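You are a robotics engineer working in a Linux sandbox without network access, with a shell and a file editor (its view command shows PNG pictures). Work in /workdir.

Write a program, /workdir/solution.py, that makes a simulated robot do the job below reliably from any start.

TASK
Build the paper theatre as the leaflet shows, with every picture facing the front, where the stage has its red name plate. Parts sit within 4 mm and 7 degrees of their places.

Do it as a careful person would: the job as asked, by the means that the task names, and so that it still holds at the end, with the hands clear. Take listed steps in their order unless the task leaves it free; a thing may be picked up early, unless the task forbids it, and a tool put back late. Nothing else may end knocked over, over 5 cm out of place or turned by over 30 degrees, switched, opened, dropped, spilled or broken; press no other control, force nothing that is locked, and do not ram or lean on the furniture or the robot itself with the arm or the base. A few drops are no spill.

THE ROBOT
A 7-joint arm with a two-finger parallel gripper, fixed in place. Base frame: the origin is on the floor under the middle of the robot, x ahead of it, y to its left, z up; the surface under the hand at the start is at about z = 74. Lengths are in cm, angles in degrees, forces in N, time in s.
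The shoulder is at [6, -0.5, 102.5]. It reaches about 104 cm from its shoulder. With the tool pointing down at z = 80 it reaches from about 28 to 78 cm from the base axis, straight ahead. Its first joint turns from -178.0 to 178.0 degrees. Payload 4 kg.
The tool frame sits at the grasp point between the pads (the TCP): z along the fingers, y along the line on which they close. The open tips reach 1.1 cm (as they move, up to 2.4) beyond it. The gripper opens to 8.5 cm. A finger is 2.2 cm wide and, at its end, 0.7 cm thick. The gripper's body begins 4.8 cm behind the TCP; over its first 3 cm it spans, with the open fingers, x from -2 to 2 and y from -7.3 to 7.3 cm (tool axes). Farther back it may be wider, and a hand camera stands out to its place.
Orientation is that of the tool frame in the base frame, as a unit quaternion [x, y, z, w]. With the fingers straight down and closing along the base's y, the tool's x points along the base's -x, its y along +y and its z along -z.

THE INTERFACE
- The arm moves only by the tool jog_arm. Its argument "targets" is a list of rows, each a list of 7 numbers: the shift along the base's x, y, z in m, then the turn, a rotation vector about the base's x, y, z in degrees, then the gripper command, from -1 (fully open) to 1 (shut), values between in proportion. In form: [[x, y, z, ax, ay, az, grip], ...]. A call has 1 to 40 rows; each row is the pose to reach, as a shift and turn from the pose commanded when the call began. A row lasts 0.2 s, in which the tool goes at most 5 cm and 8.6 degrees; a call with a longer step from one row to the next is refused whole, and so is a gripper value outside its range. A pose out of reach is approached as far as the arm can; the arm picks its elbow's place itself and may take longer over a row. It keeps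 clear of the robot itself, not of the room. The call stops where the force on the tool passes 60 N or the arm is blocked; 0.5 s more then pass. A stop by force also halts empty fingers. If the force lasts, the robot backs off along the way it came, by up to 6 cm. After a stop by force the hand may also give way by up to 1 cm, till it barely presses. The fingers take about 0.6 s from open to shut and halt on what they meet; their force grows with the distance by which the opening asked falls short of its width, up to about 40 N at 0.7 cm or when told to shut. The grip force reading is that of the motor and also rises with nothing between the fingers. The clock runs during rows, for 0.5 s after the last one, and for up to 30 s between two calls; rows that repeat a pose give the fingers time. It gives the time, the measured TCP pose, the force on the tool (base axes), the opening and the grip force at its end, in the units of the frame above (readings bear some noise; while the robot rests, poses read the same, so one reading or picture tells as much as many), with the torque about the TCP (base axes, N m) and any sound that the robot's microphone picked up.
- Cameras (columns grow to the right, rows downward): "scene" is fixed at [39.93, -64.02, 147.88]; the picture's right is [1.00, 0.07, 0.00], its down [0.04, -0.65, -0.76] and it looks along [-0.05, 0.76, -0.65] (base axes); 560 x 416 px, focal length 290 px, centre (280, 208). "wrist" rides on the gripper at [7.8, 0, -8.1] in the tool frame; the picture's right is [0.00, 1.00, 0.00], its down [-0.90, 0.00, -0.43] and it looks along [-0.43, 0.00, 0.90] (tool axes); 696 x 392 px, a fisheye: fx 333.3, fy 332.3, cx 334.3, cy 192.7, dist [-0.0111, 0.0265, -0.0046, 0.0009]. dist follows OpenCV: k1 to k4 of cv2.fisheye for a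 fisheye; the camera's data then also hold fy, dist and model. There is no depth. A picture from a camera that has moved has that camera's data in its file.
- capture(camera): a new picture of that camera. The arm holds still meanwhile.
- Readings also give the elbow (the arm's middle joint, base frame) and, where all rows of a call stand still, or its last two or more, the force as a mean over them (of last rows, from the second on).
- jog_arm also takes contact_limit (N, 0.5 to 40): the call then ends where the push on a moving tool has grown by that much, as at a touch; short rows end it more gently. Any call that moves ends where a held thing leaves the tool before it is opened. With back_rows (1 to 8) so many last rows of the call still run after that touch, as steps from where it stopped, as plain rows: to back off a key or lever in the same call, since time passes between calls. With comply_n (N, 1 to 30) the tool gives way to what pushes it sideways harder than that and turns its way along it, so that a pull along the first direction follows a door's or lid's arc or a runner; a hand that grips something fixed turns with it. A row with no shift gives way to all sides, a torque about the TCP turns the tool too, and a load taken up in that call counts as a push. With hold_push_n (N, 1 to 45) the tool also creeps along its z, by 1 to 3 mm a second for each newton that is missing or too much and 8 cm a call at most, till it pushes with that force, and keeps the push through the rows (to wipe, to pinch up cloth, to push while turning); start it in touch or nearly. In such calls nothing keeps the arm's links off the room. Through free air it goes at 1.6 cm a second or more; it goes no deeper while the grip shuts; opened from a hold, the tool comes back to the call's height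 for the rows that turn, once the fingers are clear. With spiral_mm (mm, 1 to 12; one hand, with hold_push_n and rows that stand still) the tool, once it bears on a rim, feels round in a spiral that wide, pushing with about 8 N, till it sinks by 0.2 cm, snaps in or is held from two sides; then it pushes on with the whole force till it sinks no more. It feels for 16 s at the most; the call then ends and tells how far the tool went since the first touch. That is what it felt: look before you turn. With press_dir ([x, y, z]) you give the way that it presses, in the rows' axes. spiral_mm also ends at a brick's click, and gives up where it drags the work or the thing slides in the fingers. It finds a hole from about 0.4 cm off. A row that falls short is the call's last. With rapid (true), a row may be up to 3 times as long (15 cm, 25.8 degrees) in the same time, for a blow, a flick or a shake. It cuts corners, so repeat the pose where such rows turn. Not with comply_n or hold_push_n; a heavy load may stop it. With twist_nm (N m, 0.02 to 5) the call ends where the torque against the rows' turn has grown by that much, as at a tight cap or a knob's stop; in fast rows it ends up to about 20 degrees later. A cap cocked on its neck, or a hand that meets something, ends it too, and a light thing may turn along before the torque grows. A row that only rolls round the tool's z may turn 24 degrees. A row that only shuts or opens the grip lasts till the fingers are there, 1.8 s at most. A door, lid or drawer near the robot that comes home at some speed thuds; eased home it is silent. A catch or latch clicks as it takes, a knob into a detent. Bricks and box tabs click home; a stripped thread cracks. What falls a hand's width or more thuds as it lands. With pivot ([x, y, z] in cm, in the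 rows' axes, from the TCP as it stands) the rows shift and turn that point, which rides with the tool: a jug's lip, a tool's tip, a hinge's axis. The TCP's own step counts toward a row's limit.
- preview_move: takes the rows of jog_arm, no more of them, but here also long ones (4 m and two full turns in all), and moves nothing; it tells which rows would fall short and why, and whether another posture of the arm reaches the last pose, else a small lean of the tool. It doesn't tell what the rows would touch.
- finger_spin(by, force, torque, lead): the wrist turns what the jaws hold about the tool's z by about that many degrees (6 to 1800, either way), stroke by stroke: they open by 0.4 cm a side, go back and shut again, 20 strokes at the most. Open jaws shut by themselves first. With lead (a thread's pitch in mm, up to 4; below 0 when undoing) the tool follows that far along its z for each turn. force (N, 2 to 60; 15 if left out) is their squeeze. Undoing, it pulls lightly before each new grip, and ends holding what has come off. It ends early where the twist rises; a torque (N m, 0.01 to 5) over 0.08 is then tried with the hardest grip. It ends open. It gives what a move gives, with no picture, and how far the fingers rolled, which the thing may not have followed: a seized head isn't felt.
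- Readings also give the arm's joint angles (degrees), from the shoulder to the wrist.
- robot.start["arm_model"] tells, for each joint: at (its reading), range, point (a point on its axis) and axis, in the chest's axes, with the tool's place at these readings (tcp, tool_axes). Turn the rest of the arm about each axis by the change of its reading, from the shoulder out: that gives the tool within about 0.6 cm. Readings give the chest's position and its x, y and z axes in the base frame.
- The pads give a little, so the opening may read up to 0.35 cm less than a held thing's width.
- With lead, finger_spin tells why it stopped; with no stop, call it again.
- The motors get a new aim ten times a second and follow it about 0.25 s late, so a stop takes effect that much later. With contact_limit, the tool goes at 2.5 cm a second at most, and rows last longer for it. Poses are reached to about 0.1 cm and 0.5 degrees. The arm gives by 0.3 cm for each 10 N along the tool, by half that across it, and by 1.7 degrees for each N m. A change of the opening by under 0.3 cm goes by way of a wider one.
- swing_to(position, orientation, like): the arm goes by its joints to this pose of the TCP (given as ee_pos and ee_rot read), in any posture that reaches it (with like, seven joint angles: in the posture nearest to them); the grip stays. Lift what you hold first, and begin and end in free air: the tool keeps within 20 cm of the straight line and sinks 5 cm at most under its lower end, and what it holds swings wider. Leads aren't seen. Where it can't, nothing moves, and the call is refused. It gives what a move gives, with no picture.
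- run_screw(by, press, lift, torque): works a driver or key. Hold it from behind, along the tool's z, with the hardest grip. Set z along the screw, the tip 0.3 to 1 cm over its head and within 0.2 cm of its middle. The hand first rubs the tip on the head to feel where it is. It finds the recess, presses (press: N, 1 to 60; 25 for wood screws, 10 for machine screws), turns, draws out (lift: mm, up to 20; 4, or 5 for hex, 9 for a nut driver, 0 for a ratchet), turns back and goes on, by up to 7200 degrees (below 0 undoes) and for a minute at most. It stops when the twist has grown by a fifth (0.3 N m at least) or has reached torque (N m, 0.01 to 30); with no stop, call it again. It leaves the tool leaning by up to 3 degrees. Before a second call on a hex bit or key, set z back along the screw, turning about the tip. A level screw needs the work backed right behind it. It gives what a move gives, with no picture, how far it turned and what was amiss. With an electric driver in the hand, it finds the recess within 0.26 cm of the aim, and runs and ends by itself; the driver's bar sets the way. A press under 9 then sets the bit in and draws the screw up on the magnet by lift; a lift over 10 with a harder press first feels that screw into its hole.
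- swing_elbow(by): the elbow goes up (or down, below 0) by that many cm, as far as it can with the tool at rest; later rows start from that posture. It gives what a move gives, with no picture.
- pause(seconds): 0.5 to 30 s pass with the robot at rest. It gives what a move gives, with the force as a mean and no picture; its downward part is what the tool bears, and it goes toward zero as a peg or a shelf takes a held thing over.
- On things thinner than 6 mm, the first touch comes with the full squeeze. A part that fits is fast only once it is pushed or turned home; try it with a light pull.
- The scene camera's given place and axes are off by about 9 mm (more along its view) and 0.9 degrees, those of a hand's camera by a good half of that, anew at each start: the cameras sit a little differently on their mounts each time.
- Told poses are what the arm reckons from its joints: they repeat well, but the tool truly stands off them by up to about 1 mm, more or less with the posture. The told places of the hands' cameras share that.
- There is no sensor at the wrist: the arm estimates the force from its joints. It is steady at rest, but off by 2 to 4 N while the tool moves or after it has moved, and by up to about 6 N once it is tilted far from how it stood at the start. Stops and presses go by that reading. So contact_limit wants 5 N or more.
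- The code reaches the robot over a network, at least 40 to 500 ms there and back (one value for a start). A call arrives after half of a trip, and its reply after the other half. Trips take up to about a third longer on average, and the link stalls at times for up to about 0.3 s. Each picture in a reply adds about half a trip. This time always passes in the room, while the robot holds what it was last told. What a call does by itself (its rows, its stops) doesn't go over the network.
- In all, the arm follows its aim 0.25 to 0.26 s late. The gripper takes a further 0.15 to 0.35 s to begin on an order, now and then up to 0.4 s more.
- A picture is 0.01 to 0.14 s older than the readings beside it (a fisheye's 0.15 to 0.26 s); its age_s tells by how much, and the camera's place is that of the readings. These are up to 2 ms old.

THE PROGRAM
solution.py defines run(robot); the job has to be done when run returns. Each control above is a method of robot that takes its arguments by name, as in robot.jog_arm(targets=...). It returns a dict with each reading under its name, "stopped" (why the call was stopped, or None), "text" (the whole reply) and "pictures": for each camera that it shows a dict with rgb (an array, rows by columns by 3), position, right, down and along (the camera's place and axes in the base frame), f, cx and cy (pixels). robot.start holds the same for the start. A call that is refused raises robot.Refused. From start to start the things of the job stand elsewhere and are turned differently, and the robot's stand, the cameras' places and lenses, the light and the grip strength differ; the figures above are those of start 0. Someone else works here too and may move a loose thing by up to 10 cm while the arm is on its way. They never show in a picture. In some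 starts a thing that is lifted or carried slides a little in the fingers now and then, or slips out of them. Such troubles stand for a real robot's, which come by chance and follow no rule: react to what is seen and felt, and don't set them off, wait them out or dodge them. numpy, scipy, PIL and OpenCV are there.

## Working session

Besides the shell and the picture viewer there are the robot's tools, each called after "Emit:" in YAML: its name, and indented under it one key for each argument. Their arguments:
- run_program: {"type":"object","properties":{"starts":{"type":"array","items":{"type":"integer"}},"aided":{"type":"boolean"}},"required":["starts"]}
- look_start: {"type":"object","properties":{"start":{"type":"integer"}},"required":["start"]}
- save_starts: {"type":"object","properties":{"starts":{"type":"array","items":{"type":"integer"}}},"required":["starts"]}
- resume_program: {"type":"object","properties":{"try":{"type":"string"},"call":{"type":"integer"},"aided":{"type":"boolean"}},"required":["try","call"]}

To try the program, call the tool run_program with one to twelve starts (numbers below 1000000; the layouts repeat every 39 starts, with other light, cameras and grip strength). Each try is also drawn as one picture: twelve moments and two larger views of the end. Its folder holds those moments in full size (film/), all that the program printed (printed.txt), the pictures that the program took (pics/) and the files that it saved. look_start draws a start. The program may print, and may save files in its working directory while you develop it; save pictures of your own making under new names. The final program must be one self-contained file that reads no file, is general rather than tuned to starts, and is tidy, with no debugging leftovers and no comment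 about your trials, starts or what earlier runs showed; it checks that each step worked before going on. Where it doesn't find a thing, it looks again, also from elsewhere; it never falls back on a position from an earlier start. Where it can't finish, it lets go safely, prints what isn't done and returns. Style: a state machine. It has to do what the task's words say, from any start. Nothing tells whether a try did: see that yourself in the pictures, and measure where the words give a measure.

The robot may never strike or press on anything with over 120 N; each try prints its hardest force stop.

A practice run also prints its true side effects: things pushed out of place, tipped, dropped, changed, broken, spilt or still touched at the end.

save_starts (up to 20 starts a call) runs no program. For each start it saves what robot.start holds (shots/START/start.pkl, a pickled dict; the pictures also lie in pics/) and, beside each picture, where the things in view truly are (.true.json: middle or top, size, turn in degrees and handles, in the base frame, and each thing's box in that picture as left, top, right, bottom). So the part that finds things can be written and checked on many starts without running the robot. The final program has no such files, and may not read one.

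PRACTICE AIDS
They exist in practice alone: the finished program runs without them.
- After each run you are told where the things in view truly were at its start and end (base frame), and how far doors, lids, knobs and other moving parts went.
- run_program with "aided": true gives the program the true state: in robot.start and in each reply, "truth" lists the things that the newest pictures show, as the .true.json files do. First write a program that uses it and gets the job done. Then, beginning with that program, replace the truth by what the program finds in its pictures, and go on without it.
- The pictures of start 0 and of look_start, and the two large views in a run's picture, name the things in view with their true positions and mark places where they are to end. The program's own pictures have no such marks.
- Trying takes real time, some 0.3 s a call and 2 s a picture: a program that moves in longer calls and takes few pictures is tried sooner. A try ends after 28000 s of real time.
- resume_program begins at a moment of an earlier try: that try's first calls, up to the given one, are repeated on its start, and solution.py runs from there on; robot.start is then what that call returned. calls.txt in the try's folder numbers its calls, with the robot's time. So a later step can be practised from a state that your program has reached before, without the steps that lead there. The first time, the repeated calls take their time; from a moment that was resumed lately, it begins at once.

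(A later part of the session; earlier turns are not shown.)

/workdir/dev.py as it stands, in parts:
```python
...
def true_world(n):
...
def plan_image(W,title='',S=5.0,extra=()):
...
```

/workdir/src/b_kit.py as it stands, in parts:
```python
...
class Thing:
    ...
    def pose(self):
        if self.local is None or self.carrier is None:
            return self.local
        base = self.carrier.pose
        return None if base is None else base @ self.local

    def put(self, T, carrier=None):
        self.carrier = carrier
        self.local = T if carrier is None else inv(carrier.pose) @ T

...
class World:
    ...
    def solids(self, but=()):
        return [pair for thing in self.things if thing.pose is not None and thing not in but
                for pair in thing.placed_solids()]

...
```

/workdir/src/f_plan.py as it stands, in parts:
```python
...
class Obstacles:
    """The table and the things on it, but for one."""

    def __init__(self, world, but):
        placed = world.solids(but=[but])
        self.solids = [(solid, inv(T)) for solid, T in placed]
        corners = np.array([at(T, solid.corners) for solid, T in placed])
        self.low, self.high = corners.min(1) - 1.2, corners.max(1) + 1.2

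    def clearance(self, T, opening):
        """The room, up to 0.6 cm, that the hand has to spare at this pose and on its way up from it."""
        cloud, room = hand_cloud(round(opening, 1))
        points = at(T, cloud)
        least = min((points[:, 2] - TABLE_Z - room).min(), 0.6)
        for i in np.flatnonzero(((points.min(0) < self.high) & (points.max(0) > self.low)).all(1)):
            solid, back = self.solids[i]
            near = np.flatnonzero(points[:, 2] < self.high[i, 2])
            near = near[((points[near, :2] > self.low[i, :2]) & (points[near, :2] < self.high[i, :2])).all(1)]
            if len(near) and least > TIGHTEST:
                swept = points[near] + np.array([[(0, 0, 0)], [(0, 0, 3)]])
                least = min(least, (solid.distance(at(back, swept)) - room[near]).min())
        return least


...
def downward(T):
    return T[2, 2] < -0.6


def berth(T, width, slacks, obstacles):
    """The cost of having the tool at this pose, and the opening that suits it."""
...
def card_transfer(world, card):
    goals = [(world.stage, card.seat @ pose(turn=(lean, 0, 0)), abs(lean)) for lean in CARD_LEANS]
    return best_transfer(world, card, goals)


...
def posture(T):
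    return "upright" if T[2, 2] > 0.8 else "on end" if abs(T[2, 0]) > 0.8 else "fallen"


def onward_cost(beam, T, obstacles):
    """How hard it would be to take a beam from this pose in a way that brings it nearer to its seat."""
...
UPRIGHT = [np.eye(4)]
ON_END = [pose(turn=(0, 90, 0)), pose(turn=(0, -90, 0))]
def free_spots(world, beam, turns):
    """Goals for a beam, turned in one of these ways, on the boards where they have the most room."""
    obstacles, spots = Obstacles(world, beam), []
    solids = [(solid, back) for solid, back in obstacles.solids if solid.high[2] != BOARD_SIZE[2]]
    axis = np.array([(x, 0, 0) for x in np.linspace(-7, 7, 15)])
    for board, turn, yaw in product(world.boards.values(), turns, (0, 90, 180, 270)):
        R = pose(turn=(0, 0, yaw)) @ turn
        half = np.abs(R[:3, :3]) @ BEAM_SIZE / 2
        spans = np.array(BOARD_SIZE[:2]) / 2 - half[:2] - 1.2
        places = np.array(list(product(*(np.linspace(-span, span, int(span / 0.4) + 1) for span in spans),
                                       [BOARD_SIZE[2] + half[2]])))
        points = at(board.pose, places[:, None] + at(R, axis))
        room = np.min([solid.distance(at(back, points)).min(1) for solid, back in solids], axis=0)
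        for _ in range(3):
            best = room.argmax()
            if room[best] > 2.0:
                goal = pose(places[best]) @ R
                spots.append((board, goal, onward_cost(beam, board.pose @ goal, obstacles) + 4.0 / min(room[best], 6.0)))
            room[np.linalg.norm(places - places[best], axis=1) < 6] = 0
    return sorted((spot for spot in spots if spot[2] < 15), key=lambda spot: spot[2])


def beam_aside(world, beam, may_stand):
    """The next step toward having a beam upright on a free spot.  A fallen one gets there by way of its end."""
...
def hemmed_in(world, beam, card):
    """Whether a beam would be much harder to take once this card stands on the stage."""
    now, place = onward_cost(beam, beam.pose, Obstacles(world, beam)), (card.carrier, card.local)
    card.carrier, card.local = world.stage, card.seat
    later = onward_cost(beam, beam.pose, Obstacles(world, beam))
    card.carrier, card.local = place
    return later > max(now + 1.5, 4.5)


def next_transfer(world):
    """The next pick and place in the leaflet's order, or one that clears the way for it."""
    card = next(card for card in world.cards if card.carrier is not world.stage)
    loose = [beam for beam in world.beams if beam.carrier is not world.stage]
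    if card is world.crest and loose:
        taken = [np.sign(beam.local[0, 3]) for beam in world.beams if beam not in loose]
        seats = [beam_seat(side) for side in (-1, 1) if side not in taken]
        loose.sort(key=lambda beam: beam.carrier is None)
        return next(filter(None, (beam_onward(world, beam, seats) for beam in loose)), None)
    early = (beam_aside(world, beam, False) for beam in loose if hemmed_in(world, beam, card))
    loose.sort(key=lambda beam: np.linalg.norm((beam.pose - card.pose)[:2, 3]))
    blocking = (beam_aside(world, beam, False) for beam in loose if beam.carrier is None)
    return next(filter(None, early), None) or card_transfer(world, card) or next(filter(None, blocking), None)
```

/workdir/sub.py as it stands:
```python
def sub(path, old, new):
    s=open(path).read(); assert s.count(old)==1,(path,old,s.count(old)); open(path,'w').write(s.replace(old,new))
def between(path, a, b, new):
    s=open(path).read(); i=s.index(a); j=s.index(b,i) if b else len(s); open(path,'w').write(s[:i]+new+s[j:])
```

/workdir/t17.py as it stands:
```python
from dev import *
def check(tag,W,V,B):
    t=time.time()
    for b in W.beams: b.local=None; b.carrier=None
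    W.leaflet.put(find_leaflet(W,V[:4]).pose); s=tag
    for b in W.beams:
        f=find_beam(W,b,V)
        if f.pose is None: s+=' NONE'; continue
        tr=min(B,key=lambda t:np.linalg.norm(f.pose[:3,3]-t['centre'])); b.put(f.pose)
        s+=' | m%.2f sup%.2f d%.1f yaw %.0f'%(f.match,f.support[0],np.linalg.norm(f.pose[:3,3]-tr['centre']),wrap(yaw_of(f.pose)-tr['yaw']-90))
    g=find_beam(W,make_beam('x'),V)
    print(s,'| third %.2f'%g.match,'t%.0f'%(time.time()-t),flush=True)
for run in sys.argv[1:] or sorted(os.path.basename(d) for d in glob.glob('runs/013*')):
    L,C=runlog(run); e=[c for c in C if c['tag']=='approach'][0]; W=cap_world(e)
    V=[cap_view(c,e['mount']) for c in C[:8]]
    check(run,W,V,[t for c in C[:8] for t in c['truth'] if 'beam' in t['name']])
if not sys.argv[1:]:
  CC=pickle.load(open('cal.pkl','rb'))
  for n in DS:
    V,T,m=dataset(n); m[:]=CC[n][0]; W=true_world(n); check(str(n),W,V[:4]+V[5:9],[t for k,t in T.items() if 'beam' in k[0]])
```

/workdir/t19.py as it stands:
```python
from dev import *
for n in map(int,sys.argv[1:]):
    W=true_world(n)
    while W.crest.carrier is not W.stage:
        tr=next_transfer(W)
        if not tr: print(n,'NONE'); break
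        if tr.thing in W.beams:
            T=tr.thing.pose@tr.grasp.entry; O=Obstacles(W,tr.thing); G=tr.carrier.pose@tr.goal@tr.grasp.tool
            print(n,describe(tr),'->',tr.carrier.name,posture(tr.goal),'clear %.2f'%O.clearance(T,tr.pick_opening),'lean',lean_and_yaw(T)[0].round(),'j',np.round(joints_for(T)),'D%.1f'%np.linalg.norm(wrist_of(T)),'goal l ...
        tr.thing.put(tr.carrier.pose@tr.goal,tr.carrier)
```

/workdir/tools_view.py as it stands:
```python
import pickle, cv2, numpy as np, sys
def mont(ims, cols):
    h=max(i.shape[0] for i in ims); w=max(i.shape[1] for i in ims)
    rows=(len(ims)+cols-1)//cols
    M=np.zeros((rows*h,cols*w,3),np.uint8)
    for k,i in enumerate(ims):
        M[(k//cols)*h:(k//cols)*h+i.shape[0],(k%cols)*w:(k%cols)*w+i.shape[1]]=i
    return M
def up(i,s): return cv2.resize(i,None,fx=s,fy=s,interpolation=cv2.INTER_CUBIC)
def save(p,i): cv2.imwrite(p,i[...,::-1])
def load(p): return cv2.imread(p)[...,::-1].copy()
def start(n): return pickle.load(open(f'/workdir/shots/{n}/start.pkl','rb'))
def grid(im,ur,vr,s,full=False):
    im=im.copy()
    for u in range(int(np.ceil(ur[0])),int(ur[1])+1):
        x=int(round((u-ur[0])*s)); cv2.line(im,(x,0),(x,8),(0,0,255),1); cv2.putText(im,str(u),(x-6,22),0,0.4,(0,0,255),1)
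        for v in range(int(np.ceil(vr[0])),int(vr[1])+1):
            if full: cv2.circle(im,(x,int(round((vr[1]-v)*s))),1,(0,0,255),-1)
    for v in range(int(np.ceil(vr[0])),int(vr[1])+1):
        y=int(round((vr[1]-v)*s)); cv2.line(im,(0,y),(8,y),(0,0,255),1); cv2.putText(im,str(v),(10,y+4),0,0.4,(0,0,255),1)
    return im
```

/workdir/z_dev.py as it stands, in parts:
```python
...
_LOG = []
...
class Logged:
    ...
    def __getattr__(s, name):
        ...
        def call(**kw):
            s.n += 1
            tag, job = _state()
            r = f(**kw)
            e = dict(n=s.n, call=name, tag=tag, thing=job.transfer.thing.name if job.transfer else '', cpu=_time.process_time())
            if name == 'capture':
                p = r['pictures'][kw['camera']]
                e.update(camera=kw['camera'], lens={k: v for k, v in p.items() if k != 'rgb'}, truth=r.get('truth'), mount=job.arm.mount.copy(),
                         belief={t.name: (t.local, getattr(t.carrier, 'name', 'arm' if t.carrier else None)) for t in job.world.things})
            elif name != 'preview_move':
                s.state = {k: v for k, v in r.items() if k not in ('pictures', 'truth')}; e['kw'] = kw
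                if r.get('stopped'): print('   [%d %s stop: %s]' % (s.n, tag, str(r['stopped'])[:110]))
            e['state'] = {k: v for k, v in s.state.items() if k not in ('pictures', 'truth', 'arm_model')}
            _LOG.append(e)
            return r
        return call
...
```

```bash
cd /workdir && export OMP_NUM_THREADS=1 OPENBLAS_NUM_THREADS=1 && python3 - <<'E'
from sub import *
between('src/f_plan.py','def onward_cost','UPRIGHT = ','''def onward_cost(beam, T, obstacles):
    """How hard it would be to take a beam from this pose in a way that brings it nearer to its seat."""
    best, fallen = 30.0, posture(T) == "fallen"
    for grasp in beam.grasps:
        detour = 0 if (abs(grasp.tool[0, 2]) > 0.6 if fallen else downward(grasp.tool)) else 8.0
        if grasp.cost + detour < best and (fallen or not detour):
            best = min(best, grasp.cost + detour + berth(T @ grasp.entry, grasp.width, grasp.slacks, obstacles)[0])
    return best


''')
E
python3 t19.py 15 25 10 2 | cut -c1-120; python3 - <<'E'
from dev import *
save('v/a.png',mont([plan_image(true_world(n),str(n),4.0) for n in (2,10,15,25)],4))
E
```

```text
< truncated: earlier output is in /tmp/bash_jobs.1000/caa6f0cf457f/stdout >
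[0.0, 1.0, -0.0] op3.4/3.4 -> figure board fallen clear 0.19 lean [-0.  0.] j 
15 first beam c13.9 tip(-5.4 0.5 -0.0) dir[0.0, 1.0, -0.0] op3.4/3.4 -> figure board fallen clear 0.19 lean [-0.  0.] j 
15 first beam c13.9 tip(-5.4 0.5 -0.0) dir[0.0, 1.0, -0.0] op3.4/3.4 -> figure board fallen clear 0.19 lean [-0.  0.] j 
15 first beam c13.9 tip(-5.4 0.5 -0.0) dir[0.0, 1.0, -0.0] op3.4/3.4 -> figure board fallen clear 0.19 lean [-0.  0.] j 
15 first beam c13.9 tip(-5.4 0.5 -0.0) dir[0.0, 1.0, -0.0] op3.4/3.4 -> figure board fallen clear 0.19 lean [-0.  0.] j 
15 first beam c13.9 tip(-5.4 0.5 -0.0) dir[0.0, 1.0, -0.0] op3.4/3.4 -> figure board fallen clear 0.19 lean [-0.  0.] j 
15 first beam c13.9 tip(-5.4 0.5 -0.0) dir[0.0, 1.0, -0.0] op3.4/3.4 -> figure board fallen clear 0.19 lean [-0.  0.] j 
15 first beam c13.9 tip(-5.4 0.5 -0.0) dir[0.0, 1.0, -0.0] op3.4/3.4 -> figure board fallen clear 0.19 lean [-0.  0.] j 
15 first beam c13.9 tip(-5.4 0.5 -0.0) dir[0.0, 1.0, -0.0] op3.4/3.4 -> figure board fallen clear 0.19 lean [-0.  0.] j 
15 first beam c13.9 tip(-5.4 0.5 -0.0) dir[0.0, 1.0, -0.0] op3.4/3.4 -> figure board fallen clear 0.19 lean [-0.  0.] j 
15 first beam c13.9 tip(-5.4 0.5 -0.0) dir[0.0, 1.0, -0.0] op3.4/3.4 -> figure board fallen clear 0.19 lean [-0.  0.] j 
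15 first beam c13.9 tip(-5.4 0.5 -0.0) dir[0.0, 1.0, -0.0] op3.4/3.4 -> figure board fallen clear 0.19 lean [-0.  0.] j 
15 first beam c13.9 tip(-5.4 0.5 -0.0) dir[0.0, 1.0, -0.0] op3.4/3.4 -> figure board fallen clear 0.19 lean [-0.  0.] j 
15 first beam c13.9 tip(-5.4 0.5 -0.0) dir[0.0, 1.0, -0.0] op3.4/3.4 -> figure board fallen clear 0.19 lean [-0.  0.] j 
15 first beam c13.9 tip(-5.4 0.5 -0.0) dir[0.0, 1.0, -0.0] op3.4/3.4 -> figure board fallen clear 0.19 lean [-0.  0.] j 
15 first beam c13.9 tip(-5.4 0.5 -0.0) dir[0.0, 1.0, -0.0] op3.4/3.4 -> figure board fallen clear 0.19 lean [-0.  0.] j 
15 first beam c13.9 tip(-5.4 0.5 -0.0) dir[0.0, 1.0, -0.0] op3.4/3.4 -> figure board fallen clear 0.19 lean [-0.  0.] j 
15 first beam c13.9 tip(-5.4 0.5 -0.0) dir[0.0, 1.0, -0.0] op3.4/3.4 -> figure board fallen clear 0.19 lean [-0.  0.] j 
15 first beam c13.9 tip(-5.4 0.5 -0.0) dir[0.0, 1.0, -0.0] op3.4/3.4 -> figure board fallen clear 0.19 lean [-0.  0.] j 
15 first beam c13.9 tip(-5.4 0.5 -0.0) dir[0.0, 1.0, -0.0] op3.4/3.4 -> figure board fallen clear 0.19 lean [-0.  0.] j 
15 first beam c13.9 tip(-5.4 0.5 -0.0) dir[0.0, 1.0, -0.0] op3.4/3.4 -> figure board fallen clear 0.19 lean [-0.  0.] j 
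15 first beam c13.9 tip(-5.4 0.5 -0.0) dir[0.0, 1.0, -0.0] op3.4/3.4 -> figure board fallen clear 0.19 lean [-0.  0.] j 
15 first beam c13.9 tip(-5.4 0.5 -0.0) dir[0.0, 1.0, -0.0] op3.4/3.4 -> figure board fallen clear 0.19 lean [-0.  0.] j 
15 first beam c13.9 tip(-5.4 0.5 -0.0) dir[0.0, 1.0, -0.0] op3.4/3.4 -> figure board fallen clear 0.19 lean [-0.  0.] j 
15 first beam c13.9 tip(-5.4 0.5 -0.0) dir[0.0, 1.0, -0.0] op3.4/3.4 -> figure board fallen clear 0.19 lean [-0.  0.] j 
15 first beam c13.9 tip(-5.4 0.5 -0.0) dir[0.0, 1.0, -0.0] op3.4/3.4 -> figure board fallen clear 0.19 lean [-0.  0.] j 
15 first beam c13.9 tip(-5.4 0.5 -0.0) dir[0.0, 1.0, -0.0] op3.4/3.4 -> figure board fallen clear 0.19 lean [-0.  0.] j 
15 first beam c13.9 tip(-5.4 0.5 -0.0) dir[0.0, 1.0, -0.0] op3.4/3.4 -> figure board fallen clear 0.19 lean [-0.  0.] j 
15 first beam c13.9 tip(-5.4 0.5 -0.0) dir[0.0, 1.0, -0.0] op3.4/3.4 -> figure board fallen clear 0.19 lean [-0.  0.] j 
15 first beam c13.9 tip(-5.4 0.5 -0.0) dir[0.0, 1.0, -0.0] op3.4/3.4 -> figure board fallen clear 0.19 lean [-0.  0.] j 
15 first beam c13.9 tip(-5.4 0.5 -0.0) dir[0.0, 1.0, -0.0] op3.4/3.4 -> figure board fallen clear 0.19 lean [-0.  0.] j 
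15 first beam c13.9 tip(-5.4 0.5 -0.0) dir[0.0, 1.0, -0.0] op3.4/3.4 -> figure board fallen clear 0.19 lean [-0.  0.] j 
15 first beam c13.9 tip(-5.4 0.5 -0.0) dir[0.0, 1.0, -0.0] op3.4/3.4 -> figure board fallen clear 0.19 lean [-0.  0.] j 
15 first beam c13.9 tip(-5.4 0.5 -0.0) dir[0.0, 1
Still running in the background as job /tmp/bash_jobs.1000/caa6f0cf457f (pid 4312).
```

View /workdir/v/a.png

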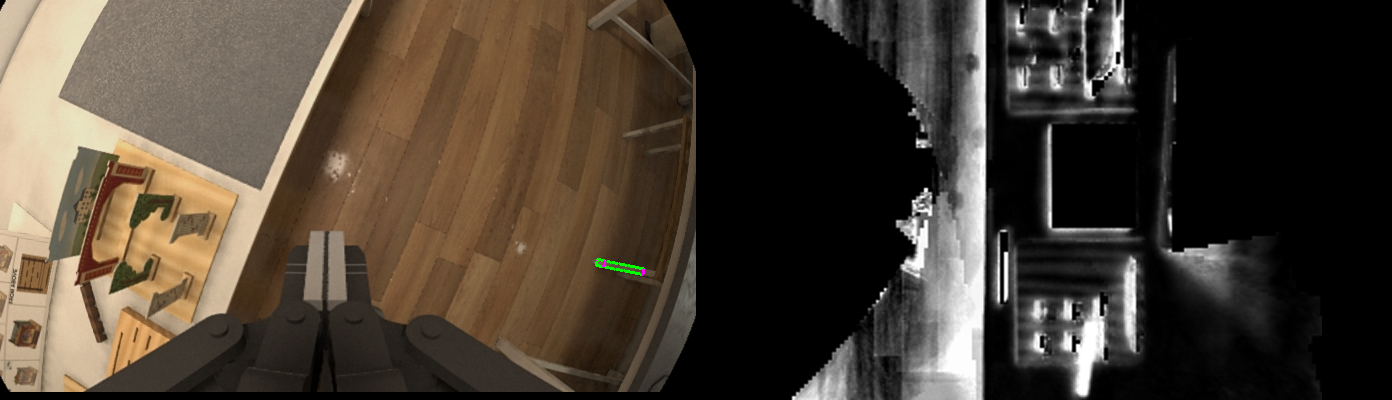

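```bash
kill -- -$(cat /tmp/bash_jobs.1000/caa6f0cf457f/pid); cd /workdir && export OMP_NUM_THREADS=1 OPENBLAS_NUM_THREADS=1 && head -3 /tmp/bash_jobs.1000/caa6f0cf457f/stdout | cut -c1-130; sed -i 's/    while W.crest.carrier is not W.stage:/    for _ in range(19):\n        if W.crest.carrier is W.stage: break/; s/print(n,describe(tr),/print(n,sum(c.carrier is W.stage for c in W.cards),describe(tr),/' t19.py && python3 - <<'E'
from dev import *
save('v/a.png',mont([plan_image(true_world(n),str(n),4.0) for n in (2,10,15,25)],4))
W=true_world(15)
for c in W.cards[:-1]:
    c.put(W.stage.pose@c.seat,W.stage); b=W.beams[0]; print(c.name,'%.1f'%onward_cost(b,b.pose,Obstacles(W,b)),end='; ')
for k in (UPRIGHT,ON_END,[pose(turn=(90,0,0))],[pose(turn=(-90,0,0))]): print([(s[0].name[0],s[1][:2,3].round().tolist(),round(s[2],1)) for s in free_spots(W,b,k)][:5])
print(b.pose)
E
```

```text
15 first beam c13.7 tip(-1.6 -0.2 0.0) dir[0.0, 1.0, -0.0] op2.9/2.9 -> figure board fallen clear 0.41 lean [-0. -0.] j 
15 first beam c13.9 tip(-5.4 0.5 -0.0) dir[0.0, 1.0, -0.0] op3.4/3.4 -> figure board fallen clear 0.19 lean [-0.  0.] j 
15 first beam c13.9 tip(-5.4 0.5 -0.0) dir[0.0, 1.0, -0.0] op3.4/3.4 -> figure board fallen clear 0.19 lean [-0.  0.] j 
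fountain 10.7; armchair 10.7; flower urn 10.7; footlights 10.7; dancer 10.7; backdrop 30.0; left tree 30.0; right tree 30.0; left column 30.0; right column 30.0; arch 30.0; [('f', [10.0, -2.0], np.float64(0.9)), ('f', [10.0, -2.0], np.float64(0.9)), ('f', [4.0, -4.0], np.float64(1.6)), ('f', [4.0, -4.0], np.float64(1.7)), ('s', [-4.0, -7.0], np.float64(2.0))]
[('f', [10.0, -6.0], 3.8), ('f', [10.0, -6.0], 3.8), ('f', [6.0, 5.0], np.float64(4.0)), ('s', [0.0, -6.0], np.float64(4.1)), ('s', [0.0, -6.0], np.float64(4.1))]
[('s', [-4.0, -7.0], np.float64(7.9)), ('s', [-4.0, -7.0], np.float64(8.3)), ('f', [10.0, -2.0], np.float64(10.5)), ('f', [10.0, -2.0], np.float64(10.5)), ('f', [4.0, -5.0], np.float64(11.5))]
[('s', [-4.0, -7.0], np.float64(7.9)), ('s', [-4.0, -7.0], np.float64(8.3)), ('f', [10.0, -2.0], np.float64(10.5)), ('f', [10.0, -2.0], np.float64(10.5)), ('f', [4.0, -5.0], np.float64(11.5))]
[[-0.997 -0.     0.081 62.206]
 [-0.081 -0.    -0.997 17.526]
 [ 0.    -1.     0.    74.6  ]
 [ 0.     0.     0.     1.   ]]
```

View /workdir/v/a.png

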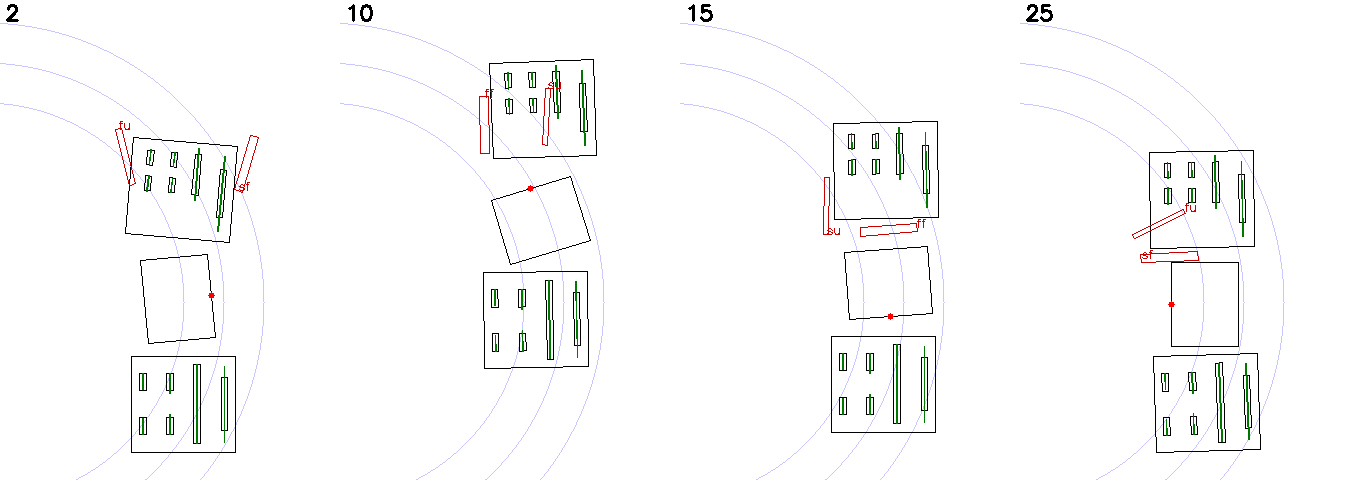

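```bash
cd /workdir && export OMP_NUM_THREADS=1 OPENBLAS_NUM_THREADS=1 && python3 - <<'E'
from sub import *
sub('src/f_plan.py','''    """The table and the things on it, but for one."""

    def __init__(self, world, but):
        placed = world.solids(but=[but])
''','''    """The table and the things on it, but for one; also these cards to come, in their seats."""

    def __init__(self, world, but, to_come=()):
        placed = world.solids(but=[but]) + [(card.solids[0], world.stage.pose @ card.seat) for card in to_come]
''')
sub('src/f_plan.py','''    obstacles, spots = Obstacles(world, beam), []''','''    obstacles, spots = Obstacles(world, beam, [card for card in world.cards[:-1] if card.carrier is not world.stage]), []''')
between('src/f_plan.py','''    now, place = onward_cost''','def next_transfer','''    now, later = (onward_cost(beam, beam.pose, Obstacles(world, beam, to_come)) for to_come in ([], [card]))
    return later > max(now + 1.5, 4.5)


''')
between('src/f_plan.py','''    early = (beam_aside''',None,'''    untouched = sorted((beam for beam in loose if beam.carrier is None),
                       key=lambda beam: np.linalg.norm((beam.pose - card.pose)[:2, 3]))
    early = (beam_aside(world, beam, False) for beam in untouched if hemmed_in(world, beam, card))
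    in_the_way = (beam_aside(world, beam, False) for beam in untouched)
    return next(filter(None, early), None) or card_transfer(world, card) or next(filter(None, in_the_way), None)
''')
E
(timeout 500 python3 t18.py 15 25 10 2 16 31 > v/p1.txt 2>&1 &  timeout 500 python3 t18.py 4 5 6 8 11 36 38 > v/p2.txt 2>&1; wait); cat v/p1.txt v/p2.txt | grep -v "is built" | cut -c1-420; timeout 100 python3 t19.py 15 | cut -c1-130
```

```text
15 calls 263 rows 1820 ['f:f', 'f:f', 'f:o', 'f:u']  []
25 calls 249 rows 1643 ['s:f', 's:o', 's:u']  []
10 calls 248 rows 1664 ['f:f', 'f:o', 'f:u'] NOLEAF []
2 calls 235 rows 1845 ['s:o', 's:u']  []
16 calls 222 rows 1384 ['f:u'] NOLEAF []
31 calls 209 rows 1333 [] NOLEAF []
4 calls 222 rows 1392 ['s:u']  []
5 calls 222 rows 1741 ['f:u']  []
6 calls 222 rows 1398 ['f:u']  []
8 calls 222 rows 1436 ['s:u']  []
11 calls 222 rows 1378 ['s:u'] NOLEAF []
36 calls 222 rows 1495 ['f:u'] NOLEAF []
38 calls 222 rows 1401 ['s:u'] NOLEAF []
15 5 first beam c13.8 tip(1.5 -0.2 0.0) dir[0.0, 1.0, -0.0] op3.4/3.4 -> figure board fallen clear 0.37 lean [-0. -0.] j [ 18.  52
15 11 first beam c10.6 tip(-2.6 -0.2 0.0) dir[0.0, 1.0, -0.0] op4.2/3.4 -> scenery board fallen clear 0.60 lean [-0. -0.] j [ 22. 
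15 11 first beam c11.5 tip(-1.6 -0.3 0.0) dir[0.7, 0.7, -0.0] op4.2/3.4 -> scenery board on end clear 0.23 lean [ 0. 45.] j [-41. 
15 11 first beam c6.9 tip(-1.6 0.0 0.3) dir[0.7, 0.0, -0.7] op3.2/2.4 -> scenery board upright clear 0.60 lean [45. -0.] j [-38.  
15 11 first beam c0.3 tip(-2.6 0.0 -0.5) dir[0.0, 0.0, -1.0] op3.2/2.4 -> stage upright clear 0.60 lean [0. 0.] j [-22.  46.   0. 
15 11 second beam c1.2 tip(-1.6 0.0 0.1) dir[-0.0, 0.0, -1.0] op3.2/2.4 -> stage upright clear 0.41 lean [-0. -0.] j [ 29.  42.   
```

```bash
cd /workdir
python3 - <<'E'
from sub import *
sub('z_dev.py',"""print('   [%d %s stop: %s]' % (s.n, tag, str(r['stopped'])[:110]))""","""print('[%d %s %s %s]' % (s.n, tag, e['thing'][:9], 'LEFT' if 'left the' in r['stopped'] else 'touch' if 'as was asked' in r['stopped'] else r['stopped'][:70]), end='')""")
sub('z_dev.py',"""            _LOG.append(e)
""","""            if tag == 'survey' and _LOG and _LOG[-1]['tag'] != tag: print('<%d survey after %s %s>' % (s.n, _LOG[-1]['tag'], e['thing'][:9]), end='')
            _LOG.append(e)
""")
sub('z_dev.py',"""            r = f(**kw)
""","""            try: r = f(**kw)
            except s.Refused as why:
                print('<%d %s refused %s>' % (s.n, tag, str(why)[:90])); s.n -= 1; raise
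""")
E
./build.sh z_dev.py
```

```text
(no output)
```

Emit:
run_program:
  starts: [80,93,95,82,86,116,98,106]
  aided: true

```text
start 80: the program ran to its end; ended at 742 s after 438 calls; force stops 0; side effects: none; picture: runs/016_start80/film.png
truly, at the start (base frame, cm): theatre stage middle [54.5, 0.3, 75.3], turned 95.0 degrees; fountain figure middle [47.0, 29.2, 78.2], turned -95.0 degrees; armchair figure middle [47.6, 35.5, 78.0], turned -95.0 degrees; flower urn figure middle [53.0, 28.6, 78.0], turned -95.0 degrees; dancer figure middle [53.5, 35.0, 78.7], turned -95.0 degrees; footlight strip middle [59.2, 31.2, 76.7], turned -95.0 degrees; garden backdrop middle [66.1, -26.0, 81.2], turned -90.0 degrees; tree wing middle [52.6, -20.9, 81.0], turned -90.0 degrees; tree wing middle [52.6, -31.1, 81.0], turned -90.0 degrees; column wing middle [45.8, -20.3, 81.0], turned -90.0 degrees; column wing middle [45.8, -31.7, 81.0], turned -90.0 degrees; stage arch middle [59.2, -26.0, 81.2], turned -90.0 degrees; roof beam middle [41.5, 35.6, 75.6], turned -166.0 degrees; roof beam middle [71.7, 33.9, 74.6], turned -22.0 degrees; roof crest middle [65.3, 26.5, 77.2], turned -95.0 degrees; scenery board middle [56.0, -26.0, 74.9], turned -90.0 degrees
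truly, at the end (base frame, cm): theatre stage middle [54.5, 0.3, 75.3], turned 95.0 degrees; fountain figure middle [50.4, 0.0, 78.7], turned 95.0 degrees; armchair figure middle [53.4, -2.4, 78.4], turned 95.0 degrees; flower urn figure middle [52.9, 2.8, 78.4], turned 95.0 degrees; dancer figure middle [56.1, 0.5, 79.2], turned 95.0 degrees; footlight strip middle [61.7, 1.1, 77.1], turned 95.0 degrees; garden backdrop middle [47.6, -0.3, 81.6], turned 95.0 degrees; tree wing middle [51.0, -6.8, 81.4], turned 95.0 degrees; tree wing middle [49.7, 6.7, 81.4], turned 95.0 degrees; column wing middle [53.9, -7.1, 81.4], turned 96.0 degrees; column wing middle [52.4, 7.5, 81.4], turned 95.0 degrees; stage arch middle [58.9, 0.8, 81.6], turned 95.0 degrees; roof beam middle [52.4, 8.4, 87.7], turned 95.0 degrees; roof beam middle [54.0, -7.9, 87.7], turned 95.0 degrees; roof crest middle [57.5, 0.6, 89.7], turned 96.0 degrees
[183 insert left tree touch]<324 survey after align second be><344 survey after align second be>The theatre is built.
clock 741.8 cpu 48 calls 438

start 93: the program ran to its end; ended at 831 s after 544 calls; force stops 0; side effects: none; picture: runs/016_start93/film.png
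truly, at the start (base frame, cm): theatre stage middle [62.1, 4.2, 75.3], turned 4.0 degrees; fountain figure middle [53.1, 33.2, 78.2], turned -89.0 degrees; armchair figure middle [52.9, 39.5, 78.0], turned -89.0 degrees; flower urn figure middle [59.1, 33.3, 78.0], turned -89.0 degrees; dancer figure middle [58.9, 39.7, 78.7], turned -89.0 degrees; footlight strip middle [65.0, 36.6, 76.7], turned -89.0 degrees; garden backdrop middle [71.0, -21.0, 81.2], turned -90.0 degrees; tree wing middle [57.6, -15.9, 81.0], turned -90.0 degrees; tree wing middle [57.6, -26.1, 81.0], turned -90.0 degrees; column wing middle [50.8, -15.3, 81.0], turned -90.0 degrees; column wing middle [50.8, -26.7, 81.0], turned -90.0 degrees; stage arch middle [64.2, -21.0, 81.2], turned -90.0 degrees; roof beam middle [46.7, 23.4, 75.1], turned -1.0 degrees; roof beam middle [62.2, 17.6, 74.6], turned -63.0 degrees; roof crest middle [71.6, 32.6, 77.2], turned -89.0 degrees; figure board middle [61.6, 32.4, 74.9], turned -89.0 degrees
truly, at the end (base frame, cm): theatre stage middle [62.1, 4.2, 75.3], turned 4.0 degrees; fountain figure middle [61.9, 8.4, 78.7], turned 4.0 degrees; armchair figure middle [59.5, 5.4, 78.4], turned 4.0 degrees; flower urn figure middle [64.6, 5.8, 78.4], turned 4.0 degrees; dancer figure middle [62.3, 2.6, 79.2], turned 4.0 degrees; footlight strip middle [62.6, -2.9, 77.1], turned 4.0 degrees; garden backdrop middle [61.6, 11.2, 81.6], turned 4.0 degrees; tree wing middle [55.2, 8.0, 81.4], turned 3.0 degrees; tree wing middle [68.5, 8.9, 81.4], turned 4.0 degrees; column wing middle [54.7, 5.1, 81.4], turned 3.0 degrees; column wing middle [69.4, 6.1, 81.4], turned 4.0 degrees; stage arch middle [62.4, -0.1, 81.6], turned 4.0 degrees; roof beam middle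 [53.8, 5.0, 87.7], turned 4.0 degrees; roof beam middle [54.4, -15.2, 75.4], turned 28.0 degrees; scenery board middle [61.0, -21.0, 74.9], turned -90.0 degrees
<306 survey after grip second be>[337 insert first bea touch][344 insert first bea touch][351 insert first bea touch]<406 survey after carry second be><420 survey after carry second be><434 survey after carry second be><448 survey after carry second be><462 survey after carry second be><476 survey after carry second be><490 survey after carry second be><504 survey after carry second be><518 survey after carry second be>[540 insert second be touch]Stopped: could not keep track of the things. Not in place: crest, second beam.
clock 830.5 cpu 69 calls 544

start 95: the program ran to its end; ended at 571 s after 350 calls; force stops 0; side effects: none; picture: runs/016_start95/film.png
truly, at the start (base frame, cm): theatre stage middle [70.2, 8.6, 75.3], turned -89.0 degrees; fountain figure middle [58.3, 35.9, 78.2], turned -89.0 degrees; armchair figure middle [58.2, 42.3, 78.0], turned -89.0 degrees; flower urn figure middle [64.3, 36.0, 78.0], turned -89.0 degrees; dancer figure middle [64.2, 42.4, 78.7], turned -89.0 degrees; footlight strip middle [70.2, 39.3, 76.7], turned -89.0 degrees; garden backdrop middle [76.1, -16.0, 81.2], turned -90.0 degrees; tree wing middle [62.6, -10.9, 81.0], turned -90.0 degrees; tree wing middle [62.6, -21.1, 81.0], turned -90.0 degrees; column wing middle [55.8, -10.3, 81.0], turned -90.0 degrees; column wing middle [55.8, -21.7, 81.0], turned -90.0 degrees; stage arch middle [69.2, -16.0, 81.2], turned -90.0 degrees; roof beam middle [53.9, 46.1, 75.9], turned 166.0 degrees; roof beam middle [65.5, 23.1, 75.9], turned -94.0 degrees; roof crest middle [76.8,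 35.1, 77.2], turned -89.0 degrees; scenery board middle [66.0, -16.0, 74.9], turned -90.0 degrees
truly, at the end (base frame, cm): theatre stage middle [70.2, 8.6, 75.3], turned -89.0 degrees; fountain figure middle [74.4, 8.7, 78.7], turned -89.0 degrees; armchair figure middle [71.6, 11.2, 78.4], turned -89.0 degrees; flower urn figure middle [71.7, 6.1, 78.4], turned -88.0 degrees; dancer figure middle [68.6, 8.6, 79.2], turned -89.0 degrees; footlight strip middle [63.0, 8.4, 77.1], turned -89.0 degrees; garden backdrop middle [77.2, 8.7, 81.6], turned -89.0 degrees; tree wing middle [74.3, 15.4, 81.4], turned -89.0 degrees; tree wing middle [74.6, 1.9, 81.4], turned -89.0 degrees; column wing middle [71.4, 15.9, 81.4], turned -88.0 degrees; column wing middle [71.8, 1.3, 81.4], turned -89.0 degrees; stage arch middle [65.8, 8.5, 81.6], turned -89.0 degrees; roof beam middle [71.7, 0.4, 87.7], turned -89.0 degrees; roof beam middle [71.3, 16.8, 87.7], turned -89.0 degrees; roof crest middle [67.2, 8.5, 89.7], turned -89.0 degrees
The theatre is built.
clock 571.3 cpu 42 calls 350

start 82: the program ran to its end; ended at 562 s after 355 calls; force stops 0; side effects: none; picture: runs/016_start82/film.png
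truly, at the start (base frame, cm): theatre stage middle [57.5, 14.3, 75.3], turned -159.0 degrees; fountain figure middle [52.5, 41.0, 78.2], turned -90.0 degrees; armchair figure middle [52.5, 47.4, 78.0], turned -90.0 degrees; flower urn figure middle [58.5, 41.1, 78.0], turned -90.0 degrees; dancer figure middle [58.5, 47.4, 78.7], turned -90.0 degrees; footlight strip middle [64.5, 44.2, 76.7], turned -90.0 degrees; garden backdrop middle [71.0, -11.0, 81.2], turned -90.0 degrees; tree wing middle [57.6, -5.9, 81.0], turned -90.0 degrees; tree wing middle [57.6, -16.1, 81.0], turned -90.0 degrees; column wing middle [50.8, -5.3, 81.0], turned -90.0 degrees; column wing middle [50.8, -16.7, 81.0], turned -90.0 degrees; stage arch middle [64.2, -11.0, 81.2], turned -90.0 degrees; roof beam middle [50.4, 31.9, 75.9], turned -79.0 degrees; roof beam middle [58.8, 60.9, 75.1], turned 64.0 degrees; roof crest middle [71.0, 40.0, 77.2], turned -90.0 degrees; scenery board middle [61.0, -11.0, 74.9], turned -90.0 degrees
truly, at the end (base frame, cm): theatre stage middle [57.5, 14.3, 75.3], turned -159.0 degrees; fountain figure middle [59.1, 10.4, 78.7], turned -159.0 degrees; armchair figure middle [60.5, 14.0, 78.4], turned -159.0 degrees; flower urn figure middle [55.6, 12.0, 78.4], turned -159.0 degrees; dancer figure middle [57.0, 15.8, 79.2], turned -159.0 degrees; footlight strip middle [55.0, 21.0, 77.1], turned -159.0 degrees; garden backdrop middle [60.0, 7.8, 81.6], turned -159.0 degrees; tree wing middle [65.3, 12.8, 81.4], turned -159.0 degrees; tree wing middle [52.7, 7.9, 81.4], turned -159.0 degrees; column wing middle [64.8, 15.6, 81.4], turned -159.0 degrees; column wing middle [51.2, 10.4, 81.4], turned -159.0 degrees; stage arch middle [55.9, 18.4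, 81.6], turned -159.0 degrees; roof beam middle [50.4, 31.9, 75.9], turned -79.0 degrees; roof beam middle [58.8, 60.9, 75.1], turned 64.0 degrees; roof crest middle [71.0, 40.0, 77.2], turned -90.0 degrees
<24 survey after calibrate_camera ><49 survey after calibrate_camera >Stopped: could not pick up the first beam. Not in place: crest, first beam, second beam.
clock 562.1 cpu 66 calls 355

start 86: the program ran to its end; ended at 161 s after 67 calls; force stops 0; side effects: none; picture: runs/016_start86/film.png
truly, at the start (base frame, cm): theatre stage middle [67.5, 3.4, 75.3], turned -90.0 degrees; fountain figure middle [56.0, 34.3, 78.2], turned -93.0 degrees; armchair figure middle [56.4, 40.7, 78.0], turned -93.0 degrees; flower urn figure middle [62.0, 34.0, 78.0], turned -93.0 degrees; dancer figure middle [62.4, 40.4, 78.7], turned -93.0 degrees; footlight strip middle [68.2, 36.8, 76.7], turned -93.0 degrees; garden backdrop middle [76.0, -21.0, 81.2], turned -90.0 degrees; tree wing middle [62.6, -15.9, 81.0], turned -90.0 degrees; tree wing middle [62.6, -26.1, 81.0], turned -90.0 degrees; column wing middle [55.8, -15.3, 81.0], turned -90.0 degrees; column wing middle [55.8, -26.7, 81.0], turned -90.0 degrees; stage arch middle [69.2, -21.0, 81.2], turned -90.0 degrees; roof beam middle [55.1, 11.1, 75.1], turned 12.0 degrees; roof beam middle [80.1, 34.5, 75.1], turned 175.0 degrees; roof crest middle [74.5, 32.2, 77.2], turned -93.0 degrees; scenery board middle [66.0, -21.0, 74.9], turned -90.0 degrees
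truly, at the end (base frame, cm): theatre stage middle [67.5, 3.4, 75.3], turned -90.0 degrees; fountain figure middle [71.7, 3.5, 78.7], turned -90.0 degrees; armchair figure middle [55.8, 40.4, 78.2], turned -92.0 degrees; flower urn figure middle [61.6, 34.1, 78.0], turned -93.0 degrees; dancer figure middle [61.9, 40.4, 78.7], turned -93.0 degrees; footlight strip middle [67.8, 36.9, 76.7], turned -93.0 degrees; garden backdrop middle [76.0, -21.0, 81.2], turned -90.0 degrees; tree wing middle [62.6, -15.9, 81.0], turned -90.0 degrees; tree wing middle [62.6, -26.1, 81.0], turned -90.0 degrees; column wing middle [55.8, -15.3, 81.0], turned -90.0 degrees; column wing middle [55.8, -26.7, 81.0], turned -90.0 degrees; stage arch middle [69.2, -21.0, 81.2], turned -90.0 degrees; roof beam middle [55.1, 11.1, 75.1], turned 12.0 degrees; roof beam middle [80.1, 34.5, 75.1], turned 175.0 degrees; roof crest middle [74.1, 32.4, 77.2], turned -93.0 degrees
[65 carry armchair LEFT]Stopped: lost the armchair. Not in place: armchair, flower urn, footlights, dancer, backdrop, left tree, right tree, left column, right column, arch, crest, first beam, second beam.
clock 161.0 cpu 28 calls 67

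start 116: the program ran to its end; ended at 456 s after 336 calls; force stops 0; side effects: none; picture: runs/016_start116/film.png
truly, at the start (base frame, cm): theatre stage middle [54.4, 8.7, 75.3], turned -87.0 degrees; fountain figure middle [43.4, 37.3, 78.2], turned -90.0 degrees; armchair figure middle [43.4, 43.7, 78.0], turned -90.0 degrees; flower urn figure middle [49.4, 37.4, 78.0], turned -90.0 degrees; dancer figure middle [49.4, 43.7, 78.7], turned -90.0 degrees; footlight strip middle [55.4, 40.5, 76.7], turned -90.0 degrees; garden backdrop middle [61.1, -16.0, 81.2], turned -90.0 degrees; tree wing middle [47.6, -10.9, 81.0], turned -90.0 degrees; tree wing middle [47.6, -21.1, 81.0], turned -90.0 degrees; column wing middle [40.8, -10.3, 81.0], turned -90.0 degrees; column wing middle [40.8, -21.7, 81.0], turned -90.0 degrees; stage arch middle [54.2, -16.0, 81.2], turned -90.0 degrees; roof beam middle [38.1, 14.1, 75.1], turned -158.0 degrees; roof beam middle [64.2, 36.3, 75.9], turned -179.0 degrees; roof crest middle [61.9, 36.4, 77.2], turned -90.0 degrees; scenery board middle [51.0, -16.0, 74.9], turned -90.0 degrees
truly, at the end (base frame, cm): theatre stage middle [53.9, 8.5, 75.3], turned -87.0 degrees; fountain figure middle [58.1, 8.7, 78.7], turned -87.0 degrees; armchair figure middle [55.2, 11.2, 78.4], turned -87.0 degrees; flower urn figure middle [55.5, 6.0, 78.4], turned -87.0 degrees; dancer figure middle [49.3, 44.2, 78.7], turned -90.0 degrees; footlight strip middle [55.3, 41.0, 76.7], turned -90.0 degrees; garden backdrop middle [61.1, -16.0, 81.2], turned -90.0 degrees; tree wing middle [47.6, -10.9, 81.0], turned -90.0 degrees; tree wing middle [47.6, -21.1, 81.0], turned -90.0 degrees; column wing middle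 [40.8, -10.3, 81.0], turned -90.0 degrees; column wing middle [40.8, -21.7, 81.0], turned -90.0 degrees; stage arch middle [54.2, -16.0, 81.2], turned -90.0 degrees; roof beam middle [38.1, 14.1, 75.1], turned -158.0 degrees; roof beam middle [64.0, 36.8, 75.9], turned -179.0 degrees; roof crest middle [61.8, 36.9, 77.2], turned -90.0 degrees; figure board middle [51.8, 36.8, 74.9], turned -90.0 degrees
<93 survey after align flower ur><113 survey after align flower ur>[155 insert footlight touch][162 insert footlight touch][169 insert footlight touch][176 insert footlight touch][181 align footlight touch][183 insert footlight touch][188 align footlight touch][190 insert footlight touch][197 insert footlight touch][202 align footlight touch][204 insert footlight touch][209 align footlight touch][211 insert footlight touch][218 insert footlight touch][225 insert footlight touch][232 insert footlight touch][239 insert footlight touch][248 insert footlight touch][255 insert footlight touch][262 insert footlight touch][269 insert footlight touch][276 insert footlight touch][283 insert footlight touch][290 insert footlight touch][297 insert footlight touch][302 align footlight touch][304 insert footlight touch][311 insert footlight touch][318 insert footlight touch][325 insert footlight touch][332 insert footlight touch][333 give_up footlight touch]Stopped: could not set the footlights in. Not in place: footlights, dancer, backdrop, left tree, right tree, left column, right column, arch, crest, first beam, second beam.
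clock 456.3 cpu 44 calls 336

start 98: the program ran to its end; ended at 286 s after 151 calls; force stops 0; side effects: none; picture: runs/016_start98/film.png
truly, at the start (base frame, cm): theatre stage middle [61.9, 19.8, 75.3], turned 1.0 degrees; fountain figure middle [52.5, 45.1, 78.2], turned -95.0 degrees; armchair figure middle [53.0, 51.5, 78.0], turned -95.0 degrees; flower urn figure middle [58.4, 44.6, 78.0], turned -95.0 degrees; dancer figure middle [59.0, 50.9, 78.7], turned -95.0 degrees; footlight strip middle [64.7, 47.2, 76.7], turned -95.0 degrees; garden backdrop middle [71.1, -4.6, 81.2], turned -89.0 degrees; tree wing middle [57.5, 0.2, 81.0], turned -89.0 degrees; tree wing middle [57.8, -10.0, 81.0], turned -89.0 degrees; column wing middle [50.7, 0.7, 81.0], turned -89.0 degrees; column wing middle [51.0, -10.7, 81.0], turned -89.0 degrees; stage arch middle [64.2, -4.7, 81.2], turned -89.0 degrees; roof beam middle [46.8, 44.2, 75.7], turned 18.0 degrees; roof beam middle [67.8, 43.3, 75.9], turned -14.0 degrees; roof crest middle [70.8, 42.5, 77.2], turned -95.0 degrees; scenery board middle [61.0, -4.8, 74.9], turned -89.0 degrees
truly, at the end (base frame, cm): theatre stage middle [61.9, 19.8, 75.3], turned 1.0 degrees; fountain figure middle [61.8, 24.0, 78.7], turned 1.0 degrees; armchair figure middle [59.3, 21.2, 78.4], turned 1.0 degrees; flower urn figure middle [64.4, 21.3, 78.4], turned 1.0 degrees; dancer figure middle [51.5, 8.3, 74.7], turned 32.0 degrees; footlight strip middle [61.9, 12.6, 77.1], turned 1.0 degrees; garden backdrop middle [71.1, -4.6, 81.2], turned -89.0 degrees; tree wing middle [57.5, 0.2, 81.0], turned -89.0 degrees; tree wing middle [57.8, -10.0, 81.0], turned -89.0 degrees; column wing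 middle [50.7, 0.7, 81.0], turned -89.0 degrees; column wing middle [51.0, -10.7, 81.0], turned -89.0 degrees; stage arch middle [64.2, -4.7, 81.2], turned -89.0 degrees; roof beam middle [46.8, 44.2, 75.7], turned 18.0 degrees; roof beam middle [67.8, 43.3, 75.9], turned -14.0 degrees; roof crest middle [70.9, 42.5, 77.2], turned -95.0 degrees; scenery board middle [61.0, -4.8, 74.9], turned -89.0 degrees
<137 survey after align dancer>[148 carry dancer LEFT]Stopped: lost the dancer. Not in place: dancer, backdrop, left tree, right tree, left column, right column, arch, crest, first beam, second beam.
clock 285.7 cpu 35 calls 151

start 106: the program ran to its end; ended at 621 s after 374 calls; force stops 0; side effects: none; picture: runs/016_start106/film.png
truly, at the start (base frame, cm): theatre stage middle [37.1, 23.0, 75.3], turned -45.0 degrees; fountain figure middle [16.9, 40.5, 78.2], turned -40.0 degrees; armchair figure middle [11.9, 44.6, 78.0], turned -40.0 degrees; flower urn figure middle [20.7, 45.1, 78.0], turned -40.0 degrees; dancer figure middle [15.7, 49.2, 78.7], turned -40.0 degrees; footlight strip middle [22.0, 51.8, 76.7], turned -40.0 degrees; garden backdrop middle [68.6, 17.7, 81.2], turned -45.0 degrees; tree wing middle [55.5, 11.8, 81.0], turned -45.0 degrees; tree wing middle [62.7, 4.6, 81.0], turned -45.0 degrees; column wing middle [50.3, 7.4, 81.0], turned -45.0 degrees; column wing middle [58.3, -0.6, 81.0], turned -45.0 degrees; stage arch middle [63.8, 12.9, 81.2], turned -45.0 degrees; roof beam middle [30.9, 69.0, 75.1], turned 30.0 degrees; roof beam middle [52.7, 29.9, 75.1], turned 82.0 degrees; roof crest middle [29.4, 54.1, 77.2], turned -40.0 degrees; figure board middle [23.0, 46.4, 74.9], turned -40.0 degrees
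truly, at the end (base frame, cm): theatre stage middle [37.1, 23.0, 75.3], turned -45.0 degrees; fountain figure middle [40.1, 26.0, 78.7], turned -45.0 degrees; armchair figure middle [36.3, 25.8, 78.4], turned -46.0 degrees; flower urn figure middle [39.9, 22.2, 78.4], turned -46.0 degrees; dancer figure middle [35.9, 21.9, 79.2], turned -46.0 degrees; footlight strip middle [32.0, 17.9, 77.1], turned -45.0 degrees; garden backdrop middle [42.1, 27.9, 81.6], turned -45.0 degrees; tree wing middle [35.4, 30.7, 81.4], turned -45.0 degrees; tree wing middle [44.8, 21.2, 81.4], turned -46.0 degrees; column wing middle [33.0, 29.2, 81.4], turned -45.0 degrees; column wing middle [43.2, 18.8, 81.4], turned -45.0 degrees; stage arch middle [34.0, 19.9, 81.6], turned -46.0 degrees; roof beam middle [43.7, 18.0, 87.7], turned -46.0 degrees; roof beam middle [32.3, 29.8, 87.7], turned -45.0 degrees; roof crest middle [35.0, 20.9, 89.7], turned -46.0 degrees
[225 insert left colu touch][232 insert left colu touch][239 insert left colu touch][246 insert left colu touch][253 insert left colu touch]The theatre is built.
clock 621.0 cpu 39 calls 374
```

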